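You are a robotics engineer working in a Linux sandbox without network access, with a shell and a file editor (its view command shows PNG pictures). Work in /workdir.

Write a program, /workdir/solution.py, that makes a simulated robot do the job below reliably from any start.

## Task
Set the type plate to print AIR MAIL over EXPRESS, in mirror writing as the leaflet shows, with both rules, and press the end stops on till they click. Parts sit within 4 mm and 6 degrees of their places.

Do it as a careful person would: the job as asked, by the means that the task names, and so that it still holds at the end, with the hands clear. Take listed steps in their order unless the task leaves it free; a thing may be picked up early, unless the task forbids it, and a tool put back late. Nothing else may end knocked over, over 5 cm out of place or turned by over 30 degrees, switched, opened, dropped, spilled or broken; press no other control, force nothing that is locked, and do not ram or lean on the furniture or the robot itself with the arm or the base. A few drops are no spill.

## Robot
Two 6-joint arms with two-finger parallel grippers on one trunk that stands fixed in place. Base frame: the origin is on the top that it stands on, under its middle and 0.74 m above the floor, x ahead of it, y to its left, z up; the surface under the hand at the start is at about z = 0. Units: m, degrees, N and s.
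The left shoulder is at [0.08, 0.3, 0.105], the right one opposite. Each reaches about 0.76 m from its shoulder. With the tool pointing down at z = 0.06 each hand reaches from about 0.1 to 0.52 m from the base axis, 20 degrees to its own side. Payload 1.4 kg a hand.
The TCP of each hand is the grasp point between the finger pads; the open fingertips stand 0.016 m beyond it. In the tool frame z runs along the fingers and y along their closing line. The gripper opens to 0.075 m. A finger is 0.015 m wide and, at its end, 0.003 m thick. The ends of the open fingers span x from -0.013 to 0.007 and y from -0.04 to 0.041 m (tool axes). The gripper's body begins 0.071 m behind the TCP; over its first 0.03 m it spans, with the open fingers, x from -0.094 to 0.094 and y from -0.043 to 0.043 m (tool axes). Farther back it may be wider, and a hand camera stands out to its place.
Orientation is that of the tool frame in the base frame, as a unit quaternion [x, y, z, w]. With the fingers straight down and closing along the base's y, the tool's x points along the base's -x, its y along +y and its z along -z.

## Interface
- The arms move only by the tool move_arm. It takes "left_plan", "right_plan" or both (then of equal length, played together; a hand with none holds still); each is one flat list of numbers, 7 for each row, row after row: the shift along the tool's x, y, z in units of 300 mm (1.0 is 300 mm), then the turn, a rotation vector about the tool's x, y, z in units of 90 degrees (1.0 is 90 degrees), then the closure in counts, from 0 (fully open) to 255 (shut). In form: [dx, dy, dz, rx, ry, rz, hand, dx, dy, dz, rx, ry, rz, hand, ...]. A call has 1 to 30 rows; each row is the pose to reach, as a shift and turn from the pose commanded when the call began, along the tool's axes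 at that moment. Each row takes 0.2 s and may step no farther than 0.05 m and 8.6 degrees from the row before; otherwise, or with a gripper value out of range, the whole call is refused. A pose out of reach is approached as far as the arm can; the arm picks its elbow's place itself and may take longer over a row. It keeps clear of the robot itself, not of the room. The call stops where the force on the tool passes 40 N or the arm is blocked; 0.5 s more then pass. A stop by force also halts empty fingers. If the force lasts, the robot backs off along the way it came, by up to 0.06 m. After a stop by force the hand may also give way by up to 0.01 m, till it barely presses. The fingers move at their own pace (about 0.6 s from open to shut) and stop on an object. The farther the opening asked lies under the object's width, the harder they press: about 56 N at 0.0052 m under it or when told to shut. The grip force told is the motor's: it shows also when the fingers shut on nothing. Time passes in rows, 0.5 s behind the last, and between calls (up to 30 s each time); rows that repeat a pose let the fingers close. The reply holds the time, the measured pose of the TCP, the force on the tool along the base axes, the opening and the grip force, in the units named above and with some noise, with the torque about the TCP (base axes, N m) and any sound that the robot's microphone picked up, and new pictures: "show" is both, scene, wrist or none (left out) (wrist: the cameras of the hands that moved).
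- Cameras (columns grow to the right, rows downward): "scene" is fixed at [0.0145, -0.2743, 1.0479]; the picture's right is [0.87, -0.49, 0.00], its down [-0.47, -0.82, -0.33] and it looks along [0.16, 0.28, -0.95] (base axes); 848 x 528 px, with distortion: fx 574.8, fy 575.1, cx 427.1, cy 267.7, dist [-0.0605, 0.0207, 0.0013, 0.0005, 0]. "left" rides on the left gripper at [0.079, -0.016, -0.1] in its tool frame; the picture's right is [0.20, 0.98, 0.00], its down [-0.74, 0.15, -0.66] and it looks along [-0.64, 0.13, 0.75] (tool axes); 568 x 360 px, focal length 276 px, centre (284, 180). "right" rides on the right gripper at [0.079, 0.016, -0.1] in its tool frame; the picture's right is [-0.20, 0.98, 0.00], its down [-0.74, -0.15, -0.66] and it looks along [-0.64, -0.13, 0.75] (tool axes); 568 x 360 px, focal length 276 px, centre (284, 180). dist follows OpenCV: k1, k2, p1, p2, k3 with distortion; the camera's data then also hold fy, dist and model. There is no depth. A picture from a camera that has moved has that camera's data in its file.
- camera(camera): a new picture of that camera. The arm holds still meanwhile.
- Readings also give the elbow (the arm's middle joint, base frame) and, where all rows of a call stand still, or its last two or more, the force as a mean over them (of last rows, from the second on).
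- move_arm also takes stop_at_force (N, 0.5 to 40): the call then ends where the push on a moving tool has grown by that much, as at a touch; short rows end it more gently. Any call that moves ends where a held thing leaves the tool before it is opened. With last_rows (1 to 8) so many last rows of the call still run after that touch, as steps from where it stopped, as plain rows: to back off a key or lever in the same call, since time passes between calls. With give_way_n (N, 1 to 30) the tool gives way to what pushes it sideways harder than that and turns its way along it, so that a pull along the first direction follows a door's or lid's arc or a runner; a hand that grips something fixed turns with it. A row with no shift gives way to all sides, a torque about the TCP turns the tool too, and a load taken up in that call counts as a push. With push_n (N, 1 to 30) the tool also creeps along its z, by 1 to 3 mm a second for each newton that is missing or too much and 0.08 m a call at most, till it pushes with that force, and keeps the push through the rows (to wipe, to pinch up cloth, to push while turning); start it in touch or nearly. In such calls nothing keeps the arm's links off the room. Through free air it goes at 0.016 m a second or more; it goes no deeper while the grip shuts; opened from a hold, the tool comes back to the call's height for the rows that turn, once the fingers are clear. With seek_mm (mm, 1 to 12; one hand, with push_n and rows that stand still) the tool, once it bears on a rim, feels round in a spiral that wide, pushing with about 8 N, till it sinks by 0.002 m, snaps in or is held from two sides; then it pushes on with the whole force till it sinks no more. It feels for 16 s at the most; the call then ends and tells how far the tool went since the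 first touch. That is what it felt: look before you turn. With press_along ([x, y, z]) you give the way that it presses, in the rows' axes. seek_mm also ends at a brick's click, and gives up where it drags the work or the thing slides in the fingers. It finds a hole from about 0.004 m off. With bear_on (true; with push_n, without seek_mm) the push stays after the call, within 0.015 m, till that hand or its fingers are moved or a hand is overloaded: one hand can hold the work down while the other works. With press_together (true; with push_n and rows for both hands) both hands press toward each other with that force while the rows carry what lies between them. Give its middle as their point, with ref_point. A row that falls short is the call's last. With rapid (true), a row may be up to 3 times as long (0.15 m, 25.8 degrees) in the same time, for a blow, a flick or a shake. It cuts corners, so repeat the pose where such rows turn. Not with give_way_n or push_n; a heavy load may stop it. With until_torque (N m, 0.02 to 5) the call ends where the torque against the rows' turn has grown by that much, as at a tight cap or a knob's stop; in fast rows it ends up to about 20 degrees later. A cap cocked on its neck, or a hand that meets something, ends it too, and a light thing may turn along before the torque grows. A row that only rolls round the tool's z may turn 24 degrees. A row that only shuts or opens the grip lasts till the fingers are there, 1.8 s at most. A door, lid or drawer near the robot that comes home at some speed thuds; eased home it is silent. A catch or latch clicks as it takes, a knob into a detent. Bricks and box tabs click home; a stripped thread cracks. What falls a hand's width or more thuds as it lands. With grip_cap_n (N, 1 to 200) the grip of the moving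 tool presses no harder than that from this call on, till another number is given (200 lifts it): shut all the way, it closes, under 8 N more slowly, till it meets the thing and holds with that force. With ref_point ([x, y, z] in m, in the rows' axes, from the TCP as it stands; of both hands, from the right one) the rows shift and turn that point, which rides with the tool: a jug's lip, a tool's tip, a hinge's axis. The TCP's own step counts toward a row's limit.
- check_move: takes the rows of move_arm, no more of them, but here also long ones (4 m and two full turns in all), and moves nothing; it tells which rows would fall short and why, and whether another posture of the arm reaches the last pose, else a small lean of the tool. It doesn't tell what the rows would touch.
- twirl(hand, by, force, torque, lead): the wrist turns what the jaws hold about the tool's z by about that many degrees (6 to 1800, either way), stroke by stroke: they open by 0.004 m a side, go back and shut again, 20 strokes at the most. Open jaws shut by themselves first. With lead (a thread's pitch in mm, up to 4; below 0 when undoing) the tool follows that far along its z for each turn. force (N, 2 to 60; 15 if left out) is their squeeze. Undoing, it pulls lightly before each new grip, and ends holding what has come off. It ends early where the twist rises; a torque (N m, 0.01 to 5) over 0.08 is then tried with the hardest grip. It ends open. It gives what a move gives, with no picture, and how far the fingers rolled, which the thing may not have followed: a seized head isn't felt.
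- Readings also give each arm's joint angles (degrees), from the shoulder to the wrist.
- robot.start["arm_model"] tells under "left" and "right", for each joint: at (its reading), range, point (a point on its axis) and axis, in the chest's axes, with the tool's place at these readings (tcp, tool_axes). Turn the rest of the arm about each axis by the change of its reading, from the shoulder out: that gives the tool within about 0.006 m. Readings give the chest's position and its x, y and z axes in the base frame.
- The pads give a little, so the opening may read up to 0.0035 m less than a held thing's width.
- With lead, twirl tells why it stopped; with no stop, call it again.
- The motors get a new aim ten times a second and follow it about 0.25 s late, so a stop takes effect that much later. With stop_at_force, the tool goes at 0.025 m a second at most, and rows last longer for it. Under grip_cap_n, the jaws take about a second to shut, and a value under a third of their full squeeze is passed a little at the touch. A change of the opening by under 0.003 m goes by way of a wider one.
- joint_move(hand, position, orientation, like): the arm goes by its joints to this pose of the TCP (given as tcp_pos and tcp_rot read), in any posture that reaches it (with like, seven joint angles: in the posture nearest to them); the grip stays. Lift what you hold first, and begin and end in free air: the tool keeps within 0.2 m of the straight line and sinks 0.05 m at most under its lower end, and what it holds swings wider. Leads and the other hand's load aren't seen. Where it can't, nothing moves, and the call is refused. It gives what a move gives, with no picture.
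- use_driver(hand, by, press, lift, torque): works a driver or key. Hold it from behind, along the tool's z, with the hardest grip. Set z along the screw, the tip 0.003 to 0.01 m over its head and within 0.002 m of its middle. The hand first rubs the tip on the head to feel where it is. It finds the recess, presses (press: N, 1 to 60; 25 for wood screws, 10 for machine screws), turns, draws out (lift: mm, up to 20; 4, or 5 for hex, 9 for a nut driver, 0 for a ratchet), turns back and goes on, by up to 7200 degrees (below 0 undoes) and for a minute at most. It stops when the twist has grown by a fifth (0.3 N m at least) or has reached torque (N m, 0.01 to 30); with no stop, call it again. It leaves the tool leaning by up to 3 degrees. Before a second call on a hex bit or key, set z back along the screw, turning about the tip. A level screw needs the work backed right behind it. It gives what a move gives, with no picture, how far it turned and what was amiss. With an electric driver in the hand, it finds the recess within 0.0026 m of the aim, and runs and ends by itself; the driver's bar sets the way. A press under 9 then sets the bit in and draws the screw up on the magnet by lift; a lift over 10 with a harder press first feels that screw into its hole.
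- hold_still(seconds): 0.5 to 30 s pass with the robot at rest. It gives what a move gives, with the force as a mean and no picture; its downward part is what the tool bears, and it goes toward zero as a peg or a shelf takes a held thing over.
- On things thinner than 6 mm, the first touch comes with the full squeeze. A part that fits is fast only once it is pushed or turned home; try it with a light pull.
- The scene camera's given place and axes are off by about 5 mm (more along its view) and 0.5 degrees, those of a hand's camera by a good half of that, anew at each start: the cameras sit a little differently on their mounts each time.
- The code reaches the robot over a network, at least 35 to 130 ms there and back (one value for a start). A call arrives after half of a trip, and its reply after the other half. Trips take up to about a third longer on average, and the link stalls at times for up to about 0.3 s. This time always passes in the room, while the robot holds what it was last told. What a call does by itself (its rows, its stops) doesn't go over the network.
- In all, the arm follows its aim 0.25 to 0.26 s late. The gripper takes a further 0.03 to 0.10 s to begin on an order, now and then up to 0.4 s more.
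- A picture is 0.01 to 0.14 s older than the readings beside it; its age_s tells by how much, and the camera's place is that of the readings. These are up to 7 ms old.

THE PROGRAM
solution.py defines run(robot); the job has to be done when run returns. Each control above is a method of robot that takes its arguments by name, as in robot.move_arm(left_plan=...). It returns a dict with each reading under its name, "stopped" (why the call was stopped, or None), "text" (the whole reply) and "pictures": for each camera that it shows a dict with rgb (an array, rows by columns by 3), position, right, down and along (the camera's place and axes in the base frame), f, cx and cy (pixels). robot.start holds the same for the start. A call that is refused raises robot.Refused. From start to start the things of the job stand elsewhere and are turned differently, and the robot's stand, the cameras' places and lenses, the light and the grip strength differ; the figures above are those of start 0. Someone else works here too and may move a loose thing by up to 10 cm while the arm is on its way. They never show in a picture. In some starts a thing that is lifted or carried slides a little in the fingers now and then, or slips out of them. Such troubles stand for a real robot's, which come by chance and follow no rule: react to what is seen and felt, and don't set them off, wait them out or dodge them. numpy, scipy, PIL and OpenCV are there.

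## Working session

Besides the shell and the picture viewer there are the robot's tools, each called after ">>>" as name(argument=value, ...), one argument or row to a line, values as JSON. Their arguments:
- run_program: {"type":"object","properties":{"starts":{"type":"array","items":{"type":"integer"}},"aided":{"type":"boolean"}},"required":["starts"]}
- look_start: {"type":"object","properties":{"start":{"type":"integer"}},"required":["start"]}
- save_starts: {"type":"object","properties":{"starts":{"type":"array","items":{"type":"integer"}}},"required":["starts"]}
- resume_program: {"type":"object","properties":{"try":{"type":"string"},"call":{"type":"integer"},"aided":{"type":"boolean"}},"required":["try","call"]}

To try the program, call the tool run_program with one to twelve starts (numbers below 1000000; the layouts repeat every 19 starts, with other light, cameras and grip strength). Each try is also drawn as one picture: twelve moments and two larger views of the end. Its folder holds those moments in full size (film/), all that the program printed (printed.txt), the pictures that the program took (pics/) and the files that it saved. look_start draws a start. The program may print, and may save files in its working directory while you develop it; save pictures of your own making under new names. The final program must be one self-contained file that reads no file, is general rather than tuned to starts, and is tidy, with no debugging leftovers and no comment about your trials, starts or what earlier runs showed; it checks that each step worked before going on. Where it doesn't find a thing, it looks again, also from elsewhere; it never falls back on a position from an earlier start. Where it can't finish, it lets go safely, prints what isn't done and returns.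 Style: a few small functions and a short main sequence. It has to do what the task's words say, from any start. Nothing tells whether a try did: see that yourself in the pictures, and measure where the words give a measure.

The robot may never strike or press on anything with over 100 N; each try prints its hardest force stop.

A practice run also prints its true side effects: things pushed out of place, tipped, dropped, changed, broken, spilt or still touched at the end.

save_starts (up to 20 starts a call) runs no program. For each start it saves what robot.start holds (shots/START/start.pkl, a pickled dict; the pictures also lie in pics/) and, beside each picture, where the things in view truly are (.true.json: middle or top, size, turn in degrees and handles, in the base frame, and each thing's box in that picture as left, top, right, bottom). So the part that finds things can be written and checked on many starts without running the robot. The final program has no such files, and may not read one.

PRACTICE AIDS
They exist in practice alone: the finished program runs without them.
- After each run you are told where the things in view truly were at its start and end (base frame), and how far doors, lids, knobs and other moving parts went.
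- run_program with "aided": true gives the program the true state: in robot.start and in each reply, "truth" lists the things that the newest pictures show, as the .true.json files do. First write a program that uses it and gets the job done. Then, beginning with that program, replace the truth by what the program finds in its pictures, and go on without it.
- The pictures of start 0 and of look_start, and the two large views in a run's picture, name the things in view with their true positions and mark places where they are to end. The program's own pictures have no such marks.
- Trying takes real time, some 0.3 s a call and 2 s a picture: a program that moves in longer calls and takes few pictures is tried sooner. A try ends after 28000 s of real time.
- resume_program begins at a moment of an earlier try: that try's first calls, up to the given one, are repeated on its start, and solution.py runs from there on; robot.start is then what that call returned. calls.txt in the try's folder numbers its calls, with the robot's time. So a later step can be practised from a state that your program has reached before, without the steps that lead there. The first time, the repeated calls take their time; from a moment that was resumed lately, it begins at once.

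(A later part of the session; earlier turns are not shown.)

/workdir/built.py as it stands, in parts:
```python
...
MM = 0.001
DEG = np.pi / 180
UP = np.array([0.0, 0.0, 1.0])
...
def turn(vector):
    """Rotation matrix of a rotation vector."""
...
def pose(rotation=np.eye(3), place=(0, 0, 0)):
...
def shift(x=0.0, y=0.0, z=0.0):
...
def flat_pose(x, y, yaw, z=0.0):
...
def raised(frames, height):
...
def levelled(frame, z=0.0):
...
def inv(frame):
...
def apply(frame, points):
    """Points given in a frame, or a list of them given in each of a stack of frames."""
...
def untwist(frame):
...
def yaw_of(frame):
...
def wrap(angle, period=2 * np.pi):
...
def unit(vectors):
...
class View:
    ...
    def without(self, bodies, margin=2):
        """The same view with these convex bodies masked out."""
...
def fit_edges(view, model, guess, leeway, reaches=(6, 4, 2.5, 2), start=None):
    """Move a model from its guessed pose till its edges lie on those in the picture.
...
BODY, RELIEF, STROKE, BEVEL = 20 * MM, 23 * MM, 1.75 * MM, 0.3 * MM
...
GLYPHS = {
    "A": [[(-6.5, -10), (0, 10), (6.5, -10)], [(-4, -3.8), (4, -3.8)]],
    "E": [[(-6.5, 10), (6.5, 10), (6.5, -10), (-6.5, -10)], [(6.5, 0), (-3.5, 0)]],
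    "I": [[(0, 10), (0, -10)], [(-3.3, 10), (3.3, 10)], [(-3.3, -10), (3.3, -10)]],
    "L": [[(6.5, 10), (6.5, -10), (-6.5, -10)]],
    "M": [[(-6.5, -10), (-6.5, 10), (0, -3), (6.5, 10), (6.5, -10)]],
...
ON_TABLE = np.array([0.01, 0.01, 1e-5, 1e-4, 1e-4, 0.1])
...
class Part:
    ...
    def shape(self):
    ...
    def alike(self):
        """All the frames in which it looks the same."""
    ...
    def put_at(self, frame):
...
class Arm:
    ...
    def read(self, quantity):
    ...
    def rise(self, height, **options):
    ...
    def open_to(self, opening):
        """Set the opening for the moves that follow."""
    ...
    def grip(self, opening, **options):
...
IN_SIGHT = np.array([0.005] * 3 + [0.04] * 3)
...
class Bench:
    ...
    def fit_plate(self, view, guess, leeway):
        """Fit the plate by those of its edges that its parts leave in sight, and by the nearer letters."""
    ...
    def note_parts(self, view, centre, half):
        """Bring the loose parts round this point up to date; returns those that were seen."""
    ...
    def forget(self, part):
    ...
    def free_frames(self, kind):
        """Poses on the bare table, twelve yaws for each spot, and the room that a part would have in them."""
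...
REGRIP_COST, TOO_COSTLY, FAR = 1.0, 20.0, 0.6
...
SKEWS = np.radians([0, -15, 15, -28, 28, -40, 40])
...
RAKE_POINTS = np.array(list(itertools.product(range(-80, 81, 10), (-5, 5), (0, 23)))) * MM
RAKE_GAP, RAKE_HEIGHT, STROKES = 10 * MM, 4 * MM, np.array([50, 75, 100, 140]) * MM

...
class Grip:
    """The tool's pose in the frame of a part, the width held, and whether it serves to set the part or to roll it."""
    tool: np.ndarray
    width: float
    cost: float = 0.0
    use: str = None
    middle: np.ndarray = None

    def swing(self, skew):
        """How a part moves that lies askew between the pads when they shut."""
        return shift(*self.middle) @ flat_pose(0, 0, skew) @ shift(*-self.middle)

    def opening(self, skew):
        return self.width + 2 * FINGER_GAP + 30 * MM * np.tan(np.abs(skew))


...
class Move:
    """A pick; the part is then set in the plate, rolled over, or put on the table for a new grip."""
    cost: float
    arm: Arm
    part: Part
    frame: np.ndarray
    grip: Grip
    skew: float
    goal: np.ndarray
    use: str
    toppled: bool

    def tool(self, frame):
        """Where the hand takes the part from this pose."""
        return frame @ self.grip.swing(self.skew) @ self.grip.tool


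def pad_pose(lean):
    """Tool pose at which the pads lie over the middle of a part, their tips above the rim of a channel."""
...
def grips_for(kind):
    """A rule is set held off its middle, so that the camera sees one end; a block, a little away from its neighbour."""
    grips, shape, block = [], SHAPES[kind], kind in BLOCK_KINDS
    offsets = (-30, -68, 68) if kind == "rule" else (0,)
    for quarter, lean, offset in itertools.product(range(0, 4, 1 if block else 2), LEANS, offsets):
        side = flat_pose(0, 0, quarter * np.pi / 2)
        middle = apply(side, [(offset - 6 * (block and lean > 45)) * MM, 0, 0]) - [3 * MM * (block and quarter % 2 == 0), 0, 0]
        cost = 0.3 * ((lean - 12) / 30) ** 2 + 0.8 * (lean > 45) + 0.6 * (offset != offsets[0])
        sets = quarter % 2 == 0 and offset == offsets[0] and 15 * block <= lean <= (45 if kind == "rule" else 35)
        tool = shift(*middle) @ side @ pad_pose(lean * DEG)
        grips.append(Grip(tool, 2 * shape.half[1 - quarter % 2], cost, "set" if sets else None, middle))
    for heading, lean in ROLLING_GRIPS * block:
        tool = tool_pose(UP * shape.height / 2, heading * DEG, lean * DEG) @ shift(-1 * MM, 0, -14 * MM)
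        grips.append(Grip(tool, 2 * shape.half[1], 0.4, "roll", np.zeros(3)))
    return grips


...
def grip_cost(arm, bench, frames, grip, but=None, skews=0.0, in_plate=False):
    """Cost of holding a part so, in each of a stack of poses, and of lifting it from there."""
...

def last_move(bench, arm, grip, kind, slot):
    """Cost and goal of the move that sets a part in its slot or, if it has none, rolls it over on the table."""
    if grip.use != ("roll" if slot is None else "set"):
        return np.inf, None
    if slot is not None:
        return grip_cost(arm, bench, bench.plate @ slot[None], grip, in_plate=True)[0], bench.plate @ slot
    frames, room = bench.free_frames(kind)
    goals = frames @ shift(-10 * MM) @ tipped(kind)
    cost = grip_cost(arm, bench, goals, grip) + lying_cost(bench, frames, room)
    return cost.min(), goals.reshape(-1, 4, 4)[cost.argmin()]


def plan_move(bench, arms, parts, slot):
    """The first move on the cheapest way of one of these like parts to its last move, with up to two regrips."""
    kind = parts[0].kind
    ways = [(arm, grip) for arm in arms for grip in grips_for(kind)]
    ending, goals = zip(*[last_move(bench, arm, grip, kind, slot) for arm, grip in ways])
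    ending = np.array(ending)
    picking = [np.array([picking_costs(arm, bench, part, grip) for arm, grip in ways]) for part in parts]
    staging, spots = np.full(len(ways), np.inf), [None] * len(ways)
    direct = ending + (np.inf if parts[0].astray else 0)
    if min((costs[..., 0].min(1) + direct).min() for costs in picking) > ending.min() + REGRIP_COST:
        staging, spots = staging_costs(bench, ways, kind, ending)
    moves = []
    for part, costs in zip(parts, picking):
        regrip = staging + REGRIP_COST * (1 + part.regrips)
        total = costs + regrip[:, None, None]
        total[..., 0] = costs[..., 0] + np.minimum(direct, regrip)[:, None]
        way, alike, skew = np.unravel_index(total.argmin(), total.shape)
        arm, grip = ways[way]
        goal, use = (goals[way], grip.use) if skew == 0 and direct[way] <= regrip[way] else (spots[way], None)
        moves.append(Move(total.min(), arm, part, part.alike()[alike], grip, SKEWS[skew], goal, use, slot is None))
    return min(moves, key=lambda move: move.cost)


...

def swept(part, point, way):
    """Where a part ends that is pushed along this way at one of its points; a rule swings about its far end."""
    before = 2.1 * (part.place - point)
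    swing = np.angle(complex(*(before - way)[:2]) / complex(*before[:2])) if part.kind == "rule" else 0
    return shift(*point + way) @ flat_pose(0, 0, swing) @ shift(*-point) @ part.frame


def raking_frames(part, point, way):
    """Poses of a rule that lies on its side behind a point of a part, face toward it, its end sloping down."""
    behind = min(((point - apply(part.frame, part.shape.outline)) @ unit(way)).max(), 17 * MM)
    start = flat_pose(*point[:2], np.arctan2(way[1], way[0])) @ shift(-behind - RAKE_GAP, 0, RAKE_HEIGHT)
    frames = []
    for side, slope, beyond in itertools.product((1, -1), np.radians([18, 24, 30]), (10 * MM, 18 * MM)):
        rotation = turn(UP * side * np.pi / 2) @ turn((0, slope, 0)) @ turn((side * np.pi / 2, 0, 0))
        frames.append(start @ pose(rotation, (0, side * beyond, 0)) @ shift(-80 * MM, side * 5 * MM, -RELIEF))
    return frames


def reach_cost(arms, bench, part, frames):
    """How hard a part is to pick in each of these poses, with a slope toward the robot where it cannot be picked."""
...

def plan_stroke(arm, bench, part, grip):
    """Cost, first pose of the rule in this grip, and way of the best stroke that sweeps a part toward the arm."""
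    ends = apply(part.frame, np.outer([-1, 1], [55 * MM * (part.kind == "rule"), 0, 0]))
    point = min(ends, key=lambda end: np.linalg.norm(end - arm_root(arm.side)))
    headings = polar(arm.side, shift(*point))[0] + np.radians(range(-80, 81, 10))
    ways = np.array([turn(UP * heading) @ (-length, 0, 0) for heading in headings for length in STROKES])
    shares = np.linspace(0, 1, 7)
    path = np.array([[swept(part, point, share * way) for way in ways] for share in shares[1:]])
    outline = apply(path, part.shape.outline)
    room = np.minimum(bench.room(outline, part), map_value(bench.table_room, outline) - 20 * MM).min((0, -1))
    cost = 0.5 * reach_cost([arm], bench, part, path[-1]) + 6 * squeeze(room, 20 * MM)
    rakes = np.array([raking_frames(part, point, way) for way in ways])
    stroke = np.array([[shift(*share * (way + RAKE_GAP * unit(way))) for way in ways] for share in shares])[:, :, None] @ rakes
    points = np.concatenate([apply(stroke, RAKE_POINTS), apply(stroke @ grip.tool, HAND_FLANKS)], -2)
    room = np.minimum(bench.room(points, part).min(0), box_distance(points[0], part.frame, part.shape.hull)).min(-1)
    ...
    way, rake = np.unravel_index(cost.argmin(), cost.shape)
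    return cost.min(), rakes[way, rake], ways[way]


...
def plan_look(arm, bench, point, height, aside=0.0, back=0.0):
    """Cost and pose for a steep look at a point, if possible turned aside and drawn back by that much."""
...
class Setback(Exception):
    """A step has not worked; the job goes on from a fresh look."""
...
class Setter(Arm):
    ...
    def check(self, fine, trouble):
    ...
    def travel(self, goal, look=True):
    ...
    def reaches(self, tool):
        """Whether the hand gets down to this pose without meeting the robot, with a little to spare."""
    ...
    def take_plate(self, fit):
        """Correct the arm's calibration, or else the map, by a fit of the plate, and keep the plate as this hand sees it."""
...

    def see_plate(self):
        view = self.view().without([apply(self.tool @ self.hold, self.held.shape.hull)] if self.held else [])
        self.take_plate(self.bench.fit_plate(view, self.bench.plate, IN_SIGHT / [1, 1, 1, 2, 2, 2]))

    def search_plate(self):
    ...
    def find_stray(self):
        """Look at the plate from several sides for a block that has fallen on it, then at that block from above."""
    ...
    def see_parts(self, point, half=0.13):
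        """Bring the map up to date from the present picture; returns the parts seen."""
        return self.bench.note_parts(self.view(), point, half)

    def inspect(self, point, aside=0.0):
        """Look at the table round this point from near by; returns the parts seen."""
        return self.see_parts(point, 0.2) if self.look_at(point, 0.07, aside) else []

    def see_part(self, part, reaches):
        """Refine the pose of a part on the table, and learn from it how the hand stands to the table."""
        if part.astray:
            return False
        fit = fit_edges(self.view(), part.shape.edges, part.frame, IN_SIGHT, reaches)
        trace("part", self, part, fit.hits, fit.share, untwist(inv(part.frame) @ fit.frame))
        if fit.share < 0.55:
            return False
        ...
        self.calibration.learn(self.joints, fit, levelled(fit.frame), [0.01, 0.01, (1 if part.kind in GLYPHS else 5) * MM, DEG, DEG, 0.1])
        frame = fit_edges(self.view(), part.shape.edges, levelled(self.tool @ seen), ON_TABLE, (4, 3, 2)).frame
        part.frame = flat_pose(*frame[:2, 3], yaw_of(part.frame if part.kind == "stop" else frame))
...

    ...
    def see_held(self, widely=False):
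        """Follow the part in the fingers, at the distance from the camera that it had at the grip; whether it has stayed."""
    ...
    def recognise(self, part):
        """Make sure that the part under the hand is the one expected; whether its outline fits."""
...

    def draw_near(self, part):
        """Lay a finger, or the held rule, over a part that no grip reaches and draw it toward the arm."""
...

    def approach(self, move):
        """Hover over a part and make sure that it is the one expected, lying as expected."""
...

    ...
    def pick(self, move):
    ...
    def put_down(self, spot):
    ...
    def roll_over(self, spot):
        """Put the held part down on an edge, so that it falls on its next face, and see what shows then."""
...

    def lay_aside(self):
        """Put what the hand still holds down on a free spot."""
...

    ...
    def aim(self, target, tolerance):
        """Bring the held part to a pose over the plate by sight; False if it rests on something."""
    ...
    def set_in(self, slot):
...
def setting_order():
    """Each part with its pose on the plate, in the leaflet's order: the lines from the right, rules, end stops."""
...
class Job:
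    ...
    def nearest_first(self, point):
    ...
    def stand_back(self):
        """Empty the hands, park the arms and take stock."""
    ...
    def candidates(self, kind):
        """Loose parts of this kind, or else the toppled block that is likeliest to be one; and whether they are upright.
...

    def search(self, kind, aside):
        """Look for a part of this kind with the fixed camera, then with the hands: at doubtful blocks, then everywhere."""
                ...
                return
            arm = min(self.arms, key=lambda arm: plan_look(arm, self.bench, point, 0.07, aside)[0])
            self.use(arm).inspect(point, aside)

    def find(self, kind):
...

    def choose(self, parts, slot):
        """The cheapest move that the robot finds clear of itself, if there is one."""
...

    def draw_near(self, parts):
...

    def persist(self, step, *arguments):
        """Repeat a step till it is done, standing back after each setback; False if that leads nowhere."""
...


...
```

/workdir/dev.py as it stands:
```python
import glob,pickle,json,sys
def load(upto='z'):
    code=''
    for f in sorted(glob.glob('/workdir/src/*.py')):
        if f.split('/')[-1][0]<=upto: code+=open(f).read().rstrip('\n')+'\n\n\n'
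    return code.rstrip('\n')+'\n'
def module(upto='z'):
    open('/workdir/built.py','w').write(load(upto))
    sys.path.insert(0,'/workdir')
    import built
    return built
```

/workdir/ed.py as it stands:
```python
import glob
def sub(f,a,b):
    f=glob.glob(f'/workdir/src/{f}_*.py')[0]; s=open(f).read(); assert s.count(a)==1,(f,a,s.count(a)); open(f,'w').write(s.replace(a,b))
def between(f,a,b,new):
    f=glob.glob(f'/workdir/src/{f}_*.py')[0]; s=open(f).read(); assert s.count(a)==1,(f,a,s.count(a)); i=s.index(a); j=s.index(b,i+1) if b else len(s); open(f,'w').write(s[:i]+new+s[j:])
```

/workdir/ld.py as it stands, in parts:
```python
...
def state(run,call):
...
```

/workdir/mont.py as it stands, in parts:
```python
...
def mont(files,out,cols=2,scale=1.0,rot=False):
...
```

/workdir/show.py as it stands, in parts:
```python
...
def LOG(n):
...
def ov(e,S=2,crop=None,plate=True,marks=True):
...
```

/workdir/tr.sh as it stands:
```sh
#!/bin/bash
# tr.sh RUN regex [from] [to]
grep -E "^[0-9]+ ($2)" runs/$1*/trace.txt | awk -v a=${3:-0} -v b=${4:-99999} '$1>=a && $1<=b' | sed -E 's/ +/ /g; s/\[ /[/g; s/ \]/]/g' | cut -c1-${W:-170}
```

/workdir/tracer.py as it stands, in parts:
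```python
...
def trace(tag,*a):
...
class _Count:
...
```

```bash
cd /workdir && cat > p2.py <<'E'
from ed import *
sub('i','''    for side, slope, beyond in itertools.product((1, -1), np.radians([18, 24, 30]), (10 * MM, 18 * MM)):
        rotation = turn(UP * side * np.pi / 2) @ turn((0, slope, 0)) @ turn((side * np.pi / 2, 0, 0))
        frames.append(start @ pose(rotation, (0, side * beyond, 0)) @ shift(-80 * MM, side * 5 * MM, -RELIEF))''',
'''    for side, slope, beyond in itertools.product((1, -1), np.radians([18, 24, 30]), (10 * MM, 18 * MM)):
        rotation = turn(UP * side * np.pi / 2) @ turn((0, slope, 0)) @ turn((side * 84 * DEG, 0, 0))
        frames.append(start @ pose(rotation, (0, side * beyond, 0)) @ shift(-80 * MM, side * 5 * MM, -BODY))''')
sub('i','RAKE_GAP, RAKE_HEIGHT, STROKES = 10 * MM, 4 * MM,','RAKE_GAP, RAKE_HEIGHT, STROKES = 12 * MM, 6 * MM,')
sub('i','''        sets = quarter % 2 == 0 and offset == offsets[0] and 15 * block <= lean <= (45 if kind == "rule" else 35)
        tool = shift(*middle) @ side @ pad_pose(lean * DEG)
        grips.append(Grip(tool, 2 * shape.half[1 - quarter % 2], cost, "set" if sets else None, middle))
''','''        sets = quarter % 2 == 0 and offset == offsets[0] and 15 * block <= lean <= (45 if kind == "rule" else 35)
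        use = "set" if sets else "rake" if (quarter, lean, offset) == (0, 35, -68) else None
        grips.append(Grip(shift(*middle) @ side @ pad_pose(lean * DEG), 2 * shape.half[1 - quarter % 2], cost, use, middle))
''')
sub('i','and whether it serves to set the part or to roll it.','and whether it serves to "set", "roll" or "rake".')
sub('i','"""A pick; the part is then set in the plate, rolled over, or put on the table for a new grip."""','"""A pick; the part is then set in the plate, rolled over, used as a rake, or put on the table for a new grip."""')
between('i','def last_move(','    frames, room = bench.free_frames(kind)\n    goals','''def last_move(bench, arm, grip, kind, use, aim):
    """Cost and goal of the move that sets a part in a slot, rakes another one near with it, or rolls it over."""
    if grip.use != use:
        return np.inf, None
    if use == "set":
        return grip_cost(arm, bench, bench.plate @ aim[None], grip, in_plate=True)[0], bench.plate @ aim
    if use == "rake":
        return plan_stroke(arm, bench, aim, grip)[:2]
''')
sub('i','def plan_move(bench, arms, parts, slot):','def plan_move(bench, arms, parts, use, aim):')
sub('i','last_move(bench, arm, grip, kind, slot) for','last_move(bench, arm, grip, kind, use, aim) for')
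sub('i','''        goal, use = (goals[way], grip.use) if skew == 0 and direct[way] <= regrip[way] else (spots[way], None)
        moves.append(Move(total.min(), arm, part, part.alike()[alike], grip, SKEWS[skew], goal, use, slot is None))''',
'''        end = (goals[way], use) if skew == 0 and direct[way] <= regrip[way] else (spots[way], None)
        moves.append(Move(total.min(), arm, part, part.alike()[alike], grip, SKEWS[skew], *end, use == "roll"))''')
sub('i','''def plan_stroke(arm, bench, part, grip):''','''def out_of_reach(arms, bench, parts):
    """Those of these parts that lie too far off for any grip, the nearest first."""
    costs = [(reach_cost(arms, bench, part, part.frame), part) for part in parts]
    return [part for cost, part in sorted(costs, key=lambda pair: pair[0]) if cost > 9]


def plan_stroke(arm, bench, part, grip):''')
# hand
sub('j','''    def see_plate(self):
        view = self.view().without([apply(self.tool @ self.hold, self.held.shape.hull)] if self.held else [])
        self.take_plate(self.bench.fit_plate(view, self.bench.plate, IN_SIGHT / [1, 1, 1, 2, 2, 2]))
''','''    def table_view(self):
        """The present view without the held part."""
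        return self.view().without([apply(self.tool @ self.hold, self.held.shape.hull)] if self.held else [])

    def see_plate(self):
        self.take_plate(self.bench.fit_plate(self.table_view(), self.bench.plate, IN_SIGHT / [1, 1, 1, 2, 2, 2]))
''')
sub('j','return self.bench.note_parts(self.view(), point, half)','return self.bench.note_parts(self.table_view(), point, half)')
sub('j','fit = fit_edges(self.view(), part.shape.edges, part.frame, IN_SIGHT, reaches)','fit = fit_edges(self.table_view(), part.shape.edges, part.frame, IN_SIGHT, reaches)')
sub('j','frame = fit_edges(self.view(), part.shape.edges, levelled(self.tool @ seen)','frame = fit_edges(self.table_view(), part.shape.edges, levelled(self.tool @ seen)')
between('j','    def draw_near(self, part):','    def approach(self, move):','')
sub('j','''    def lay_aside(self):''','''    def rake(self, part):
        """Lower the end of the held rule behind a part that no grip reaches, and sweep it nearer."""
        for height in (90 * MM, 45 * MM):
            _, start, way = plan_stroke(self, self.bench, part, Grip(inv(self.hold), self.width))
            start = shift(*-part.place) @ start
            self.travel(raised(shift(*part.place) @ start @ inv(self.hold), height))
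            self.check(self.see_held(widely=True), "the rule has slid in the fingers")
            found = self.recognise(part)
        self.check(found, "the part is not where it was")
        for height in (22 * MM, 10 * MM, 0, 0):
            self.move(raised(shift(*part.place) @ start @ inv(self.hold), height), step=5 * MM, rest=2, look=True)
            self.see_held()
            self.see_part(part, (8, 4, 3, 2))
            trace("behind", self, part, (apply(self.tool @ self.hold, (.08, 0, .02)) - apply(shift(*part.place) @ start, (.08, 0, .02))) * 1000, self.read("wrist_force"))
        for share in (0.25, 0.5, 0.75, 1, 0.85):
            frame = shift(*part.place + share * (way + RAKE_GAP * unit(way))) @ start
            self.move(frame @ inv(self.hold), step=4 * MM, look=True)
            trace("stroke", self, (apply(self.tool @ self.hold, (.08, 0, .02)) - apply(frame, (.08, 0, .02))) * 1000, self.read("wrist_force"))
        self.rise(80 * MM, step=10 * MM, rest=2, look=True)
        self.bench.forget(part)
        for part in self.see_parts(part.place + way):
            trace("after", self, part)
        self.lay_aside()

    def lay_aside(self):''')
# job
between('k','    def choose(self, parts, slot):','    def persist(','''    def choose(self, parts, use, aim):
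        """The cheapest move that the robot finds clear of itself."""
        for _ in range(15):
            move = plan_move(self.bench, self.arms, parts, use, aim)
            trace("move", move)
            if move.cost > TOO_COSTLY:
                break
            arm = self.use(move.arm)
            arm.open_to(move.grip.opening(move.skew))
            barred = [tool for tool in (move.tool(move.frame), move.goal @ move.grip.tool) if not arm.reaches(tool)]
            if not barred:
                return move
            self.bench.failures += [(arm, tool, 10) for tool in barred]
        raise Setback("the part is out of reach")

    def make_move(self, parts, use, aim=None):
        """Put one of these parts to its use, or bring it one move nearer to that; whether it has been used."""
        move, failures = self.choose(parts, use, aim), self.bench.failures
        failures.append((move.arm, move.tool(move.frame), 2))
        move.arm.pick(move)
        failures[-1] = (move.arm, move.goal @ move.grip.tool, 2)
        if move.use == "set":
            move.arm.set_in(aim)
        elif move.use == "rake":
            move.arm.rake(aim)
        elif move.use == "roll":
            move.arm.roll_over(move.goal)
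        else:
            move.arm.put_down(move.goal)
        failures.pop()
        return move.use == use

    def to_be_raked(self, parts):
        """The far parts that are needed now or, when the rules are about to be set, after them."""
        if parts[0].kind == "rule":
            return out_of_reach(self.arms, self.bench, parts + self.candidates("stop")[0])
        far = out_of_reach(self.arms, self.bench, parts)
        return far if len(far) == len(parts) else []

    def place(self, kind, slot):
        """Bring a part of this kind into its slot, or one move nearer to it; whether it is in."""
        stray = self.bench.dropped and self.use(self.nearest_first(self.bench.plate[:3, 3])[0]).find_stray()
        self.bench.dropped = bool(stray)
        parts, upright = ([stray], False) if stray else self.find(kind)
        far = self.to_be_raked(parts)
        rakes = [rule for rule in self.candidates("rule")[0] if rule not in far]
        if far and rakes:
            self.make_move(rakes, "rake", far[0])
        elif not upright:
            self.make_move(parts, "roll")
        else:
            return self.make_move(parts, "set", slot)
        return False

''')
E
python3 p2.py && cat > t67.py <<'E'
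from ld import *
import time
job=state('045',99); b=job.bench
for p in b.parts: p.since=0
for p in b.parts:
    if p.place[0]>.6: print(p.kind,p.place.round(3),reach_cost(job.arms,b,p,p.frame).round(1))
far=job.to_be_raked(job.candidates('blank')[0]); print(far[0].kind)
t=time.time(); m=plan_move(b,job.arms,[p for p in b.parts if p.kind=='rule'],'rake',far[0]); print(m.cost,m.arm.name,m.use,m.goal[:3,3],time.time()-t)
E
python3 t67.py && python3 build.py resume 045 99 "$(cat <<'E'
def run(robot):
    job=Job(_Count(robot)); steps=setting_order()[3:4]
    job.persist(job.place,*steps[0])
E
)"
```

```text
rule [0.79 0.2  0.  ] 13.6
blank [ 0.8  -0.12  0.  ] 14.8
S [0.69 0.01 0.  ] 12.3
T [0.67 0.05 0.  ] 3.1
M [0.61 0.12 0.  ] 0.2
P [0.64 0.22 0.  ] 0.4
stop [0.7 0.1 0. ] 4.4
blank
3.5683679057421367 right rake [ 0.82 -0.19  0.04] 2.460171937942505
2017 lines
```

>>> resume_program(
  try="runs/045_start16",
  call=99,
)

```text
start 16: the program ran to its end; ended at 582 s after 190 calls; force stops 0; side effects: none; picture: runs/052_start16/film.png
truly, at the start (base frame, m): type plate middle [0.49, 0.032, 0.011], turned 91.0 degrees; letter a type block middle [0.206, 0.236, 0.012], turned -17.0 degrees; letter i type block middle [0.455, 0.239, 0.012], turned 77.0 degrees; letter r type block middle [0.153, 0.02, 0.012], turned 70.0 degrees; blank type block middle [0.811, -0.113, 0.01], turned 24.0 degrees; letter m type block middle [0.31, -0.005, 0.012], turned 78.0 degrees; letter a type block middle [0.078, 0.15, 0.012], turned 82.0 degrees; letter i type block middle [0.255, -0.174, 0.012], turned 149.0 degrees; letter l type block middle [0.201, 0.09, 0.012], turned 147.0 degrees; letter e type block middle [0.368, 0.077, 0.012], turned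 161.0 degrees; letter x type block middle [0.476, 0.184, 0.012], turned -173.0 degrees; letter p type block middle [0.655, 0.223, 0.012], turned -165.0 degrees; letter r type block middle [0.132, 0.172, 0.012], turned -152.0 degrees; letter e type block middle [0.269, 0.043, 0.012], turned 105.0 degrees; letter s type block middle [0.705, 0.012, 0.012], turned -3.0 degrees; letter s type block middle [0.592, -0.215, 0.012], turned -141.0 degrees
truly, at the end (base frame, m): type plate middle [0.49, 0.032, 0.011], turned 91.0 degrees; letter a type block middle [0.462, 0.114, 0.021], turned 91.0 degrees; letter i type block middle [0.455, 0.239, 0.012], turned 77.0 degrees; letter r type block middle [0.463, 0.074, 0.021], turned 91.0 degrees; blank type block middle [0.464, 0.054, 0.019], turned -89.0 degrees; letter m type block middle [0.31, -0.005, 0.012], turned 78.0 degrees; letter a type block middle [0.078, 0.15, 0.012], turned 82.0 degrees; letter i type block middle [0.463, 0.094, 0.021], turned 91.0 degrees; letter l type block middle [0.201, 0.09, 0.012], turned 147.0 degrees; letter e type block middle [0.368, 0.077, 0.012], turned 161.0 degrees; letter x type block middle [0.476, 0.184, 0.012], turned -173.0 degrees; letter p type block middle [0.655, 0.223, 0.012], turned -165.0 degrees; letter r type block middle [0.132, 0.172, 0.012], turned -152.0 degrees; letter e type block middle [0.269, 0.043, 0.012], turned 105.0 degrees; letter s type block middle [0.705, 0.012, 0.012], turned -3.0 degrees; letter s type block middle [0.592, -0.215, 0.012], turned -141.0 degrees
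Setback: the part is not the one expected.
Setback: the part is not the one expected.
Setback: the part is not the one expected.
Setback: the part is not the one expected.
Setback: the part is not the one expected.
Setback: the part is not the one expected.
```

```bash
cd /workdir && W=150 ./tr.sh 052 "move|setback|held|part|behind|stroke|after|grip|stopped" | head -90
```

```text
0 move rule cost 3.57 right (0.342,0.216,27) lean 35 w 10 mid 68 skew 0 rake spot (0.821,-0.188,85)
1 part R t=185.0 rule(0.342,0.216,27) 75 0.88 [0.2 2.6 2.7 -0.2 0.5 0.1]
2 part R t=187.2 rule(0.344,0.219,27) 74 0.90 [-2.6 0.7 3.8 0.7 -0.7 0.3]
3 part R t=188.7 rule(0.345,0.219,27) 76 0.88 [-2.5 0.5 2.5 0.8 -0.4 0.3]
5 grip R t=190.2 -1.20
6 held R t=191.8 [12, 12, 12, 0, 12, 0, 12] 1.00 [0. -0.7 0.3 0.1 -0.2 0.1]
7 held R t=199.6 [12, 12, 12, 0, 12, 0, 12] 1.00 [-0. -0.4 0. 0.1 -0.1 0.1]
8 part R t=199.6 blank(0.800,-0.118,20) 9 1.00 [6.5 -1.3 5.6 -0. 0.9 0.2]
9 held R t=211.2 [11, 11, 11, 0, 11, 0, 12] 1.00 [-0. -0.7 0. 0.1 -0.1 0.2]
10 part R t=211.2 blank(0.810,-0.127,20) 26 0.96 [2.6 2.2 -1.4 -0.6 -0.2 1.4]
11 held R t=213.8 [11] 1.00 [-0. -0.8 0. 0.1 -0.1 0.2]
12 part R t=213.8 blank(0.811,-0.125,22) 0 0.00 [0. 0. 0. 0. 0. 0.]
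13 behind R t=213.8 blank(0.811,-0.125,22) [-1.8 -0.1 15.1] [0.2, -0.3, 0.5]
14 held R t=215.3 [12] 1.00 [-0. -0.8 0. 0. -0.1 0.2]
15 part R t=215.3 blank(0.811,-0.125,22) 0 0.00 [0. 0. 0. 0. 0. 0.]
16 behind R t=215.3 blank(0.811,-0.125,22) [-1.9 0. 4.6] [0.1, -0.3, -0.3]
17 held R t=216.7 [11] 1.00 [-0. -0.7 -0.1 0. -0. 0.2]
18 part R t=216.7 blank(0.811,-0.125,22) 0 0.00 [0. 0. 0. 0. 0. 0.]
19 behind R t=216.7 blank(0.811,-0.125,22) [-1.6 -0.1 -4.2] [-0.1, 0.2, 0.2]
20 held R t=218.4 [11] 1.00 [-0.1 -0.7 -0.1 0. -0. 0.2]
21 part R t=218.4 blank(0.811,-0.125,22) 0 0.00 [0. 0. 0. 0. 0. 0.]
22 behind R t=218.4 blank(0.811,-0.125,22) [0.5 0.6 2.6] [-0.5, 0.1, -0.7]
23 stroke R t=221.3 [-1.2 -0.2 -5.2] [1.6, -0.3, -0.6]
24 stroke R t=223.9 [0.3 -0.7 -3.4] [1.3, 0.9, -0.4]
25 stroke R t=226.6 [0. -0.5 -1.7] [0.9, 0.8, -0.4]
26 stroke R t=229.2 [0.1 0.7 0.8] [2.9, 1.1, -0.7]
27 stroke R t=231.3 [1.9 0.2 2.9] [-1.5, 0.4, -0.3]
28 after R t=234.2 on end(0.690,-0.062,-115)
29 held R t=240.8 [11, 11, 11, 0, 12, 0, 12] 1.00 [0. -0.6 0.3 0. -0.1 0.1]
31 move rule cost 2.53 right (0.392,-0.135,-30) lean 35 w 10 mid 68 skew 0 rake spot (0.719,-0.115,98)
32 part R t=265.9 rule(0.392,-0.135,-30) 97 0.94 [-1.3 -1.7 0.4 -2.8 0.5 -0.3]
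33 part R t=267.8 rule(0.394,-0.136,-30) 68 0.96 [-4.4 1.2 3.3 0.3 -0.2 0.3]
34 part R t=269.3 rule(0.393,-0.135,-30) 81 0.94 [-3.4 0.4 2.3 0.2 0.2 0.]
35 part R t=270.6 rule(0.394,-0.136,-30) 80 0.96 [-3.2 0.5 2.1 0.5 0.1 -0.1]
37 grip R t=272.1 -1.20
38 held R t=273.7 [12, 12, 13, 0, 13, 0, 13] 1.00 [-0.1 -0.8 -0.4 0. -0.1 0.2]
39 held R t=280.5 [11, 12, 12, 0, 12, 0, 13] 0.92 [-0.2 -0.8 -0.6 0.1 -0.1 0.2]
40 setback the part is not the one expected
42 held R t=287.4 [13, 13, 13, 0, 13, 0, 13] 1.00 [-0.1 -0.7 -0.3 0.1 -0.2 0.1]
44 move rule cost 2.61 right (0.437,-0.134,0) lean 35 w 10 mid 68 skew 0 rake spot (0.706,-0.117,93)
45 part R t=311.0 rule(0.437,-0.134,0) 87 0.96 [-3. -0.6 -0.6 -2.4 0.6 -0.3]
46 part R t=312.9 rule(0.435,-0.133,-0) 76 0.97 [-2.9 0.9 3.8 0.2 -0.5 0.2]
47 part R t=314.4 rule(0.436,-0.133,-0) 83 0.97 [-2. -0.4 2.3 0.8 -0.5 0.1]
49 grip R t=315.9 -0.90
50 held R t=317.6 [9, 9, 9, 0, 9, 0, 9] 0.90 [0.1 -0.7 0.8 0.1 -0.1 0.1]
51 held R t=323.9 [9, 0, 9, 0, 9, 0, 9] 1.00 [0.1 -0.8 0.7 0. -0.1 0.1]
52 setback the part is not the one expected
54 held R t=330.5 [9, 0, 9, 0, 9, 0, 9] 0.90 [0.2 -0.7 0.9 0.1 -0.1 0.1]
56 move rule cost 2.79 right (0.436,-0.134,-0) lean 35 w 10 mid 68 skew 0 rake spot (0.695,-0.116,89)
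57 part R t=354.0 rule(0.436,-0.134,-0) 83 0.88 [-2.5 -0.4 -0.2 -3.6 0.6 0.1]
58 part R t=355.9 rule(0.436,-0.132,0) 79 0.96 [-2.9 0.7 3.1 0.4 -0.5 0.2]
59 part R t=357.4 rule(0.436,-0.133,0) 84 0.97 [-1.8 0.2 2.3 0.7 -0.5 0.2]
61 grip R t=358.9 -0.90
62 held R t=360.5 [11, 0, 11, 0, 11, 0, 11] 1.00 [0.1 -0.7 0.5 0.1 -0.2 0.]
63 held R t=366.8 [12, 12, 12, 0, 12, 0, 12] 1.00 [0. -0.8 0.4 0. -0.2 0.1]
64 setback the part is not the one expected
66 held R t=373.3 [11, 10, 11, 0, 11, 0, 11] 1.00 [0.1 -0.7 0.5 0.1 -0.2 0.]
68 move rule cost 2.83 right (0.437,-0.134,-0) lean 35 w 10 mid 68 skew 0 rake spot (0.691,-0.127,83)
69 part R t=396.5 rule(0.437,-0.134,-0) 84 0.90 [-1.7 -0.8 -1. -3.1 0.6 -0.1]
70 part R t=398.4 rule(0.436,-0.133,-0) 83 0.99 [-1.7 -0.2 2.5 0.6 -0.7 0.1]
71 part R t=399.9 rule(0.436,-0.135,-0) 84 0.95 [-1. 0.2 2. 0.7 -0.4 0.2]
73 grip R t=401.4 -0.90
74 held R t=403.0 [10, 10, 10, 0, 10, 0, 10] 1.00 [0.4 -0.7 1.8 0.1 -0.2 0.1]
75 held R t=409.3 [11, 11, 11, 0, 11, 0, 11] 1.00 [0.3 -0.8 1.7 0. -0.2 0.1]
76 setback the part is not the one expected
78 held R t=415.9 [10, 10, 10, 0, 10, 0, 10] 1.00 [0.4 -0.8 1.9 0. -0.2 0.]
80 move rule cost 2.99 right (0.436,-0.135,0) lean 35 w 10 mid 68 skew 0 rake spot (0.682,-0.126,79)
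81 part R t=439.2 rule(0.436,-0.135,0) 86 0.92 [-1.6 -0.8 -1.4 -2.7 0.8 -0.1]
82 part R t=441.1 rule(0.436,-0.134,0) 76 0.99 [-1.9 0.5 2.8 0.4 -0.7 0.2]
83 part R t=442.7 rule(0.436,-0.134,0) 83 0.97 [-1.6 0.8 1.5 0.6 -0.4 0.3]
85 grip R t=444.2 -0.90
86 held R t=445.8 [12, 12, 12, 0, 12, 0, 12] 1.00 [0. -0.6 0.2 0. 0. 0.2]
87 held R t=452.2 [12, 12, 12, 0, 12, 0, 12] 1.00 [0. -0.7 0.2 0. -0. 0.1]
88 setback the part is not the one expected
90 held R t=458.8 [11, 0, 11, 0, 11, 0, 11] 1.00 [0.1 -0.6 0.4 0. -0.1 0.1]
92 move rule cost 3.09 right (0.437,-0.134,0) lean 35 w 10 mid 68 skew 0 rake spot (0.731,-0.108,108)
93 part R t=482.0 rule(0.437,-0.134,0) 82 0.91 [-2.3 1.1 -1.2 -1.1 1.1 0.3]
94 part R t=483.9 rule(0.436,-0.132,1) 76 0.96 [-1.6 0.2 2.6 0.3 -0.7 0.2]
95 part R t=485.4 rule(0.436,-0.133,1) 81 0.96 [-1.5 0.7 1.6 0.6 -0.3 0.1]
97 grip R t=486.9 -0.90
98 held R t=488.5 [11, 9, 10, 0, 10, 0, 10] 1.00 [0.2 -0.7 1.1 0. -0.1 0.1]
99 held R t=494.9 [10, 0, 10, 0, 10, 0, 10] 1.00 [0.2 -0.7 1. 0. -0.1 0.1]
100 setback the part is not the one expected
102 held R t=501.6 [10, 0, 10, 0, 10, 0, 10] 1.00 [0.2 -0.7 1.2 0. -0.2 0.]
104 move blank cost 5.72 right (0.682,-0.052,-30) lean 50 w 20 mid 6 skew -15 None spot (0.300,0.135,30)
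105 part R t=527.6 blank(0.686,-0.057,-25) 44 1.00 [3.7 9.8 -2.4 -0.5 -0.1 -1.9]
106 part R t=529.7 blank(0.690,-0.052,-29) 44 1.00 [1.9 4.8 -2.5 -0.3 0.2 1.6]
107 part R t=531.3 blank(0.690,-0.052,-31) 44 1.00 [1.2 3.8 -2.1 -0.9 0.1 1.7]
109 grip R t=532.8 -1.50
110 held R t=534.5 [11, 13, 11, 13, 11, 0, 0] 0.55 [-0.3 0.1 1.9 -0. -0. 0.]
```

```bash
cd /workdir && python3 - <<'E'
from show import *
L=LOG('052')
mont([ov(L[i],1,None,plate=False,marks=m) for i,m in ((8,1),(10,1),(12,0),(22,0),(23,0),(26,0),(28,1),(39,1),(51,1))],'v/m.png',3)
E
```

```text
(no output)
```

View /workdir/v/m.png

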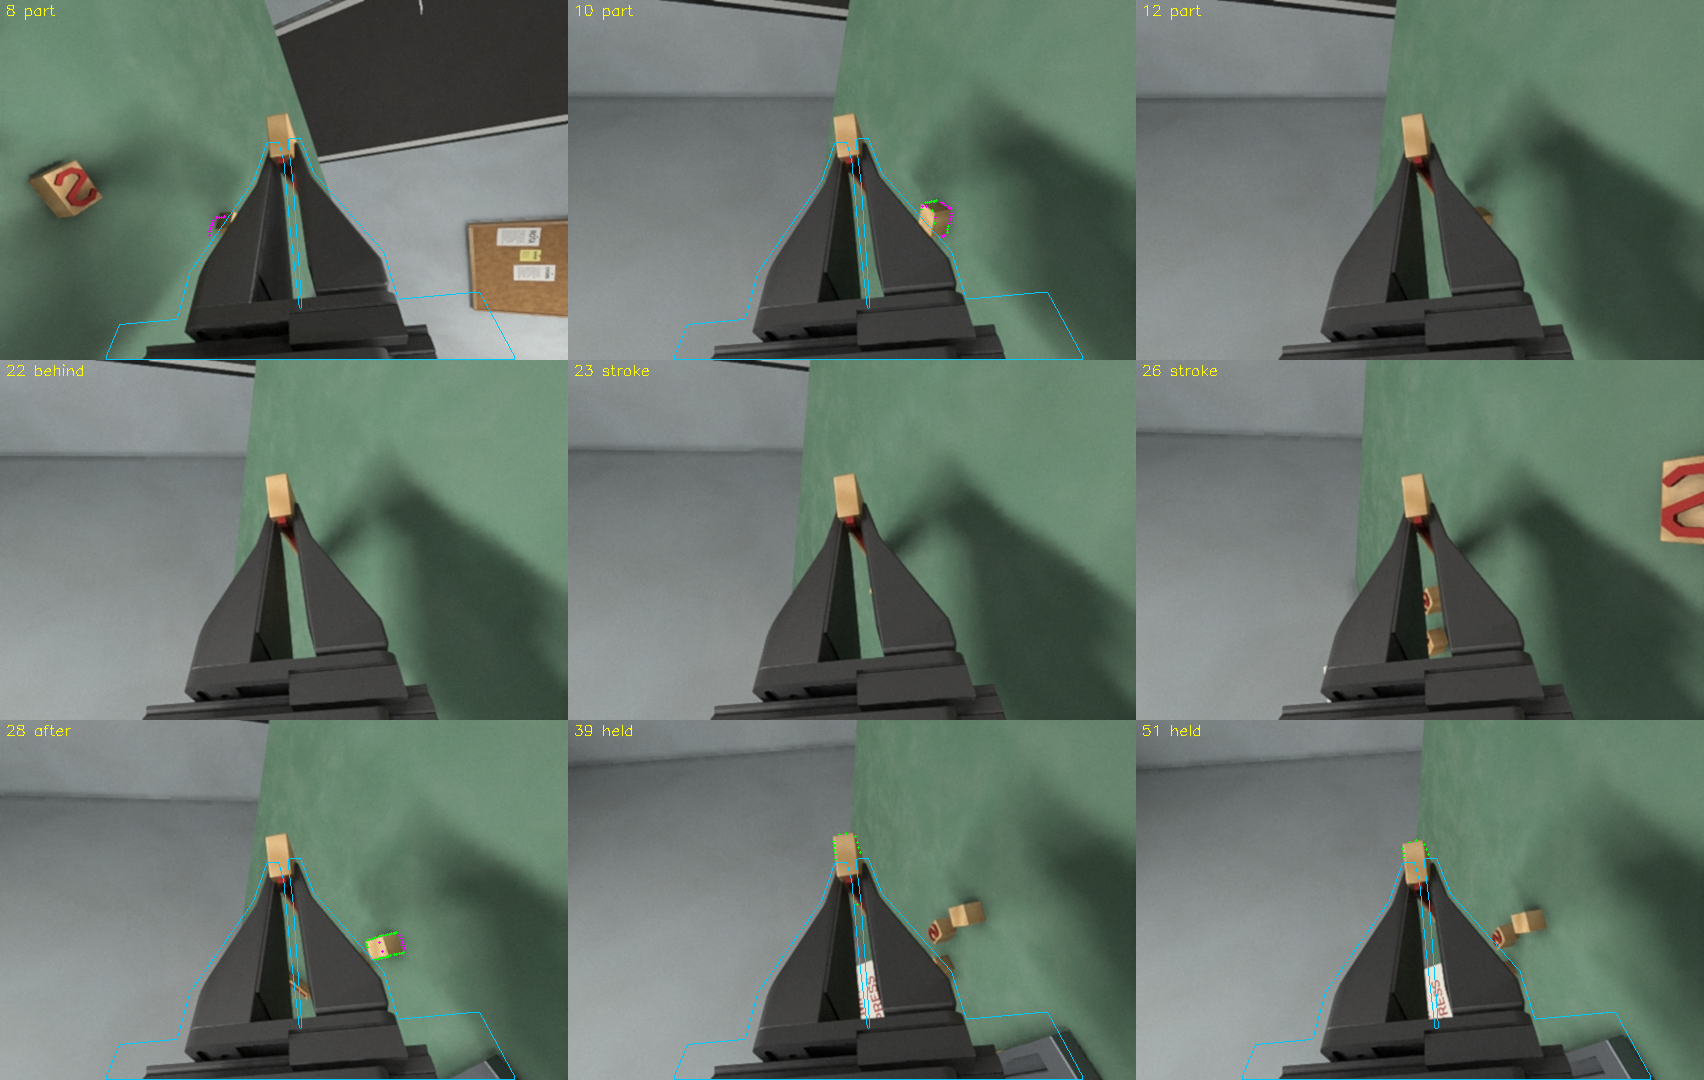

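```bash
cd /workdir && cat > p3.py <<'E'
from ed import *
between('i','def swept(','def raking_frames(','''def swept(part, point, way):
    """Where a part ends that is pushed along this way at a point: a block squares up, a rule swings about its far end."""
    before, heading = 2.1 * (part.place - point), np.arctan2(way[1], way[0])
    swing = wrap(heading - yaw_of(part.frame), np.pi / 2)
    if part.kind == "rule":
        swing = np.angle(complex(*(before - way)[:2]) / complex(*before[:2]))
    return shift(*point + way) @ flat_pose(0, 0, swing) @ shift(*-point) @ part.frame


''')
sub('i','np.array([50, 75, 100, 140]) * MM','np.array([50, 75, 100, 140, 190]) * MM')
sub('i','"""Cost, first pose of the rule in this grip, and way of the best stroke that sweeps a part toward the arm."""','"""The best stroke to sweep a part nearer: its cost, the rule\'s first pose, its way, and where the part ends."""')
sub('i','return cost.min(), rakes[way, rake], ways[way]','return cost.min(), rakes[way, rake], ways[way] + RAKE_GAP * unit(ways[way]), path[-1, way]')
between('j','    def rake(self, part):','    def lay_aside(self):','''    def seek_part(self, part):
        """Fit a part that may lie a little way from its place on the map."""
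        view, steps = self.table_view(), (0, -12 * MM, 12 * MM)
        guesses = [part.frame @ shift(x, y) for x, y in itertools.product(steps, steps)]
        fit = max((fit_edges(view, part.shape.edges, guess, ON_TABLE, (8, 5, 3, 2)) for guess in guesses), key=lambda fit: fit.hits)
        trace("seek", self, part, fit.hits, fit.share, untwist(inv(part.frame) @ fit.frame))
        self.check(fit.hits > 15 and fit.share > 0.55, "the part is not where it was")
        part.frame = levelled(fit.frame)
        self.see_part(part, (4, 3, 2))

    def rake(self, part):
        """Lower the end of the held rule behind a part that no grip reaches, and sweep the part nearer."""
        grip = Grip(inv(self.hold), self.width)
        for _ in range(2):
            cost, start, way, end = plan_stroke(self, self.bench, part, grip)
            trace("plan", self, cost, start, way * 1000, end)
            self.check(cost < TOO_COSTLY, "the part is out of reach")
            self.travel(shift(*unit(way)[:2] * 70 * MM, 55 * MM) @ start @ grip.tool)
            self.move(self.tool, rest=3, look=True)
            self.check(self.see_held(widely=True), "the rule has slid in the fingers")
            planned = part.place
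            self.seek_part(part)
        start, end = shift(*part.place - planned) @ [start, end]
        stroke = [raised(start, height * MM) for height in (45, 20, 8, 2, 0)]
        for frame in stroke + [shift(*share * way) @ start for share in (0.25, 0.5, 0.75, 1, 0.9)]:
            if not self.move(frame @ grip.tool, step=4 * MM, rest=1, look=True):
                break
            trace("stroke", self, (apply(self.tool @ self.hold, (.08, 0, .02)) - apply(frame, (.08, 0, .02))) * 1000, self.read("wrist_force"))
        self.rise(60 * MM, step=10 * MM)
        part.put_at(end)
        part.seen_close = False

''')
sub('k','''            self.make_move(rakes, "rake", far[0])
''','''            self.rake(far[0], rakes)
''')
sub('k','''    def place(self, kind, slot):''','''    def rake(self, part, rules):
        """Sweep a far part nearer with one of these rules; a letter is read from near by first."""
        kind = part.kind
        if kind in GLYPHS:
            self.inspect(part.place)
        if part in self.bench.parts and part.kind == kind and self.make_move(rules, "rake", part):
            self.stand_back()

    def place(self, kind, slot):''')
sub('k','''            arm = min(self.arms, key=lambda arm: plan_look(arm, self.bench, point, 0.07, aside)[0])
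            self.use(arm).inspect(point, aside)
''','''            self.inspect(point, aside)
''')
sub('k','''    def search(self, kind, aside):''','''    def inspect(self, point, aside=0.0):
        arm = min(self.arms, key=lambda arm: plan_look(arm, self.bench, point, 0.07, aside)[0])
        self.use(arm).inspect(point, aside)

    def search(self, kind, aside):''')
E
python3 p3.py && python3 build.py resume 045 99
```

```text
2036 lines
```

>>> resume_program(
  try="runs/045_start16",
  call=99,
)

```text
start 16: the program ran to its end; ended at 2579 s after 1491 calls; force stops 0; side effects: none; picture: runs/053_start16/film.png
truly, at the start (base frame, m): type plate middle [0.49, 0.032, 0.011], turned 91.0 degrees; letter a type block middle [0.206, 0.236, 0.012], turned -17.0 degrees; letter i type block middle [0.455, 0.239, 0.012], turned 77.0 degrees; letter r type block middle [0.153, 0.02, 0.012], turned 70.0 degrees; blank type block middle [0.811, -0.113, 0.01], turned 24.0 degrees; letter m type block middle [0.31, -0.005, 0.012], turned 78.0 degrees; letter a type block middle [0.078, 0.15, 0.012], turned 82.0 degrees; letter i type block middle [0.255, -0.174, 0.012], turned 149.0 degrees; letter l type block middle [0.201, 0.09, 0.012], turned 147.0 degrees; letter e type block middle [0.368, 0.077, 0.012], turned 161.0 degrees; letter x type block middle [0.476, 0.184, 0.012], turned -173.0 degrees; letter p type block middle [0.655, 0.223, 0.012], turned -165.0 degrees; letter r type block middle [0.132, 0.172, 0.012], turned -152.0 degrees; letter e type block middle [0.269, 0.043, 0.012], turned 105.0 degrees; letter s type block middle [0.705, 0.012, 0.012], turned -3.0 degrees; letter s type block middle [0.592, -0.215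, 0.012], turned -141.0 degrees
truly, at the end (base frame, m): type plate middle [0.49, 0.032, 0.011], turned 91.0 degrees; letter a type block middle [0.464, 0.037, 0.021], turned 90.0 degrees; letter i type block middle [0.344, 0.004, 0.012], turned 60.0 degrees; letter r type block middle [0.466, -0.038, 0.021], turned 91.0 degrees; blank type block middle [0.463, 0.077, 0.019], turned -90.0 degrees; letter m type block middle [0.464, 0.057, 0.021], turned 90.0 degrees; letter a type block middle [0.465, 0.017, 0.021], turned 90.0 degrees; letter i type block middle [0.465, -0.007, 0.021], turned 91.0 degrees; letter l type block middle [0.201, 0.09, 0.012], turned 147.0 degrees; letter e type block middle [0.368, 0.077, 0.012], turned 161.0 degrees; letter x type block middle [0.476, 0.184, 0.012], turned -173.0 degrees; letter p type block middle [0.655, 0.223, 0.012], turned -165.0 degrees; letter r type block middle [0.132, 0.172, 0.012], turned -152.0 degrees; letter e type block middle [0.269, 0.043, 0.012], turned 105.0 degrees; letter s type block middle [0.705, 0.012, 0.012], turned -3.0 degrees; letter s type block middle [0.592, -0.215, 0.012], turned -141.0 degrees
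Setback: the part lies otherwise.
Setback: the part does not go in.
Setback: the part does not go in.
Setback: the part does not go in.
Setback: the part does not go in.
Setback: the part does not go in.
Setback: the part does not go in.
Setback: the part does not go in.
Setback: the part does not go in.
Setback: the part does not go in.
Setback: the part is not where it was.
Setback: the part does not go in.
Setback: the part has slid in the fingers.
Setback: the part does not go in.
Setback: the part does not go in.
Setback: the part does not go in.
Setback: the part does not go in.
Setback: the part does not go in.
Setback: the part does not go in.
Setback: the part does not go in.
Setback: the part does not go in.
Setback: the part does not go in.
Setback: the part does not go in.
Setback: the part does not go in.
Setback: the part does not go in.
Setback: the part does not go in.
Setback: the part does not go in.
Setback: the part does not go in.
Setback: the part does not go in.
Setback: the part does not go in.
Setback: the part does not go in.
Setback: the part does not go in.
Setback: the part does not go in.
Setback: the part does not go in.
Not set: I, L, E, X, P, R, E, S, S, rule, rule, stop, stop
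```

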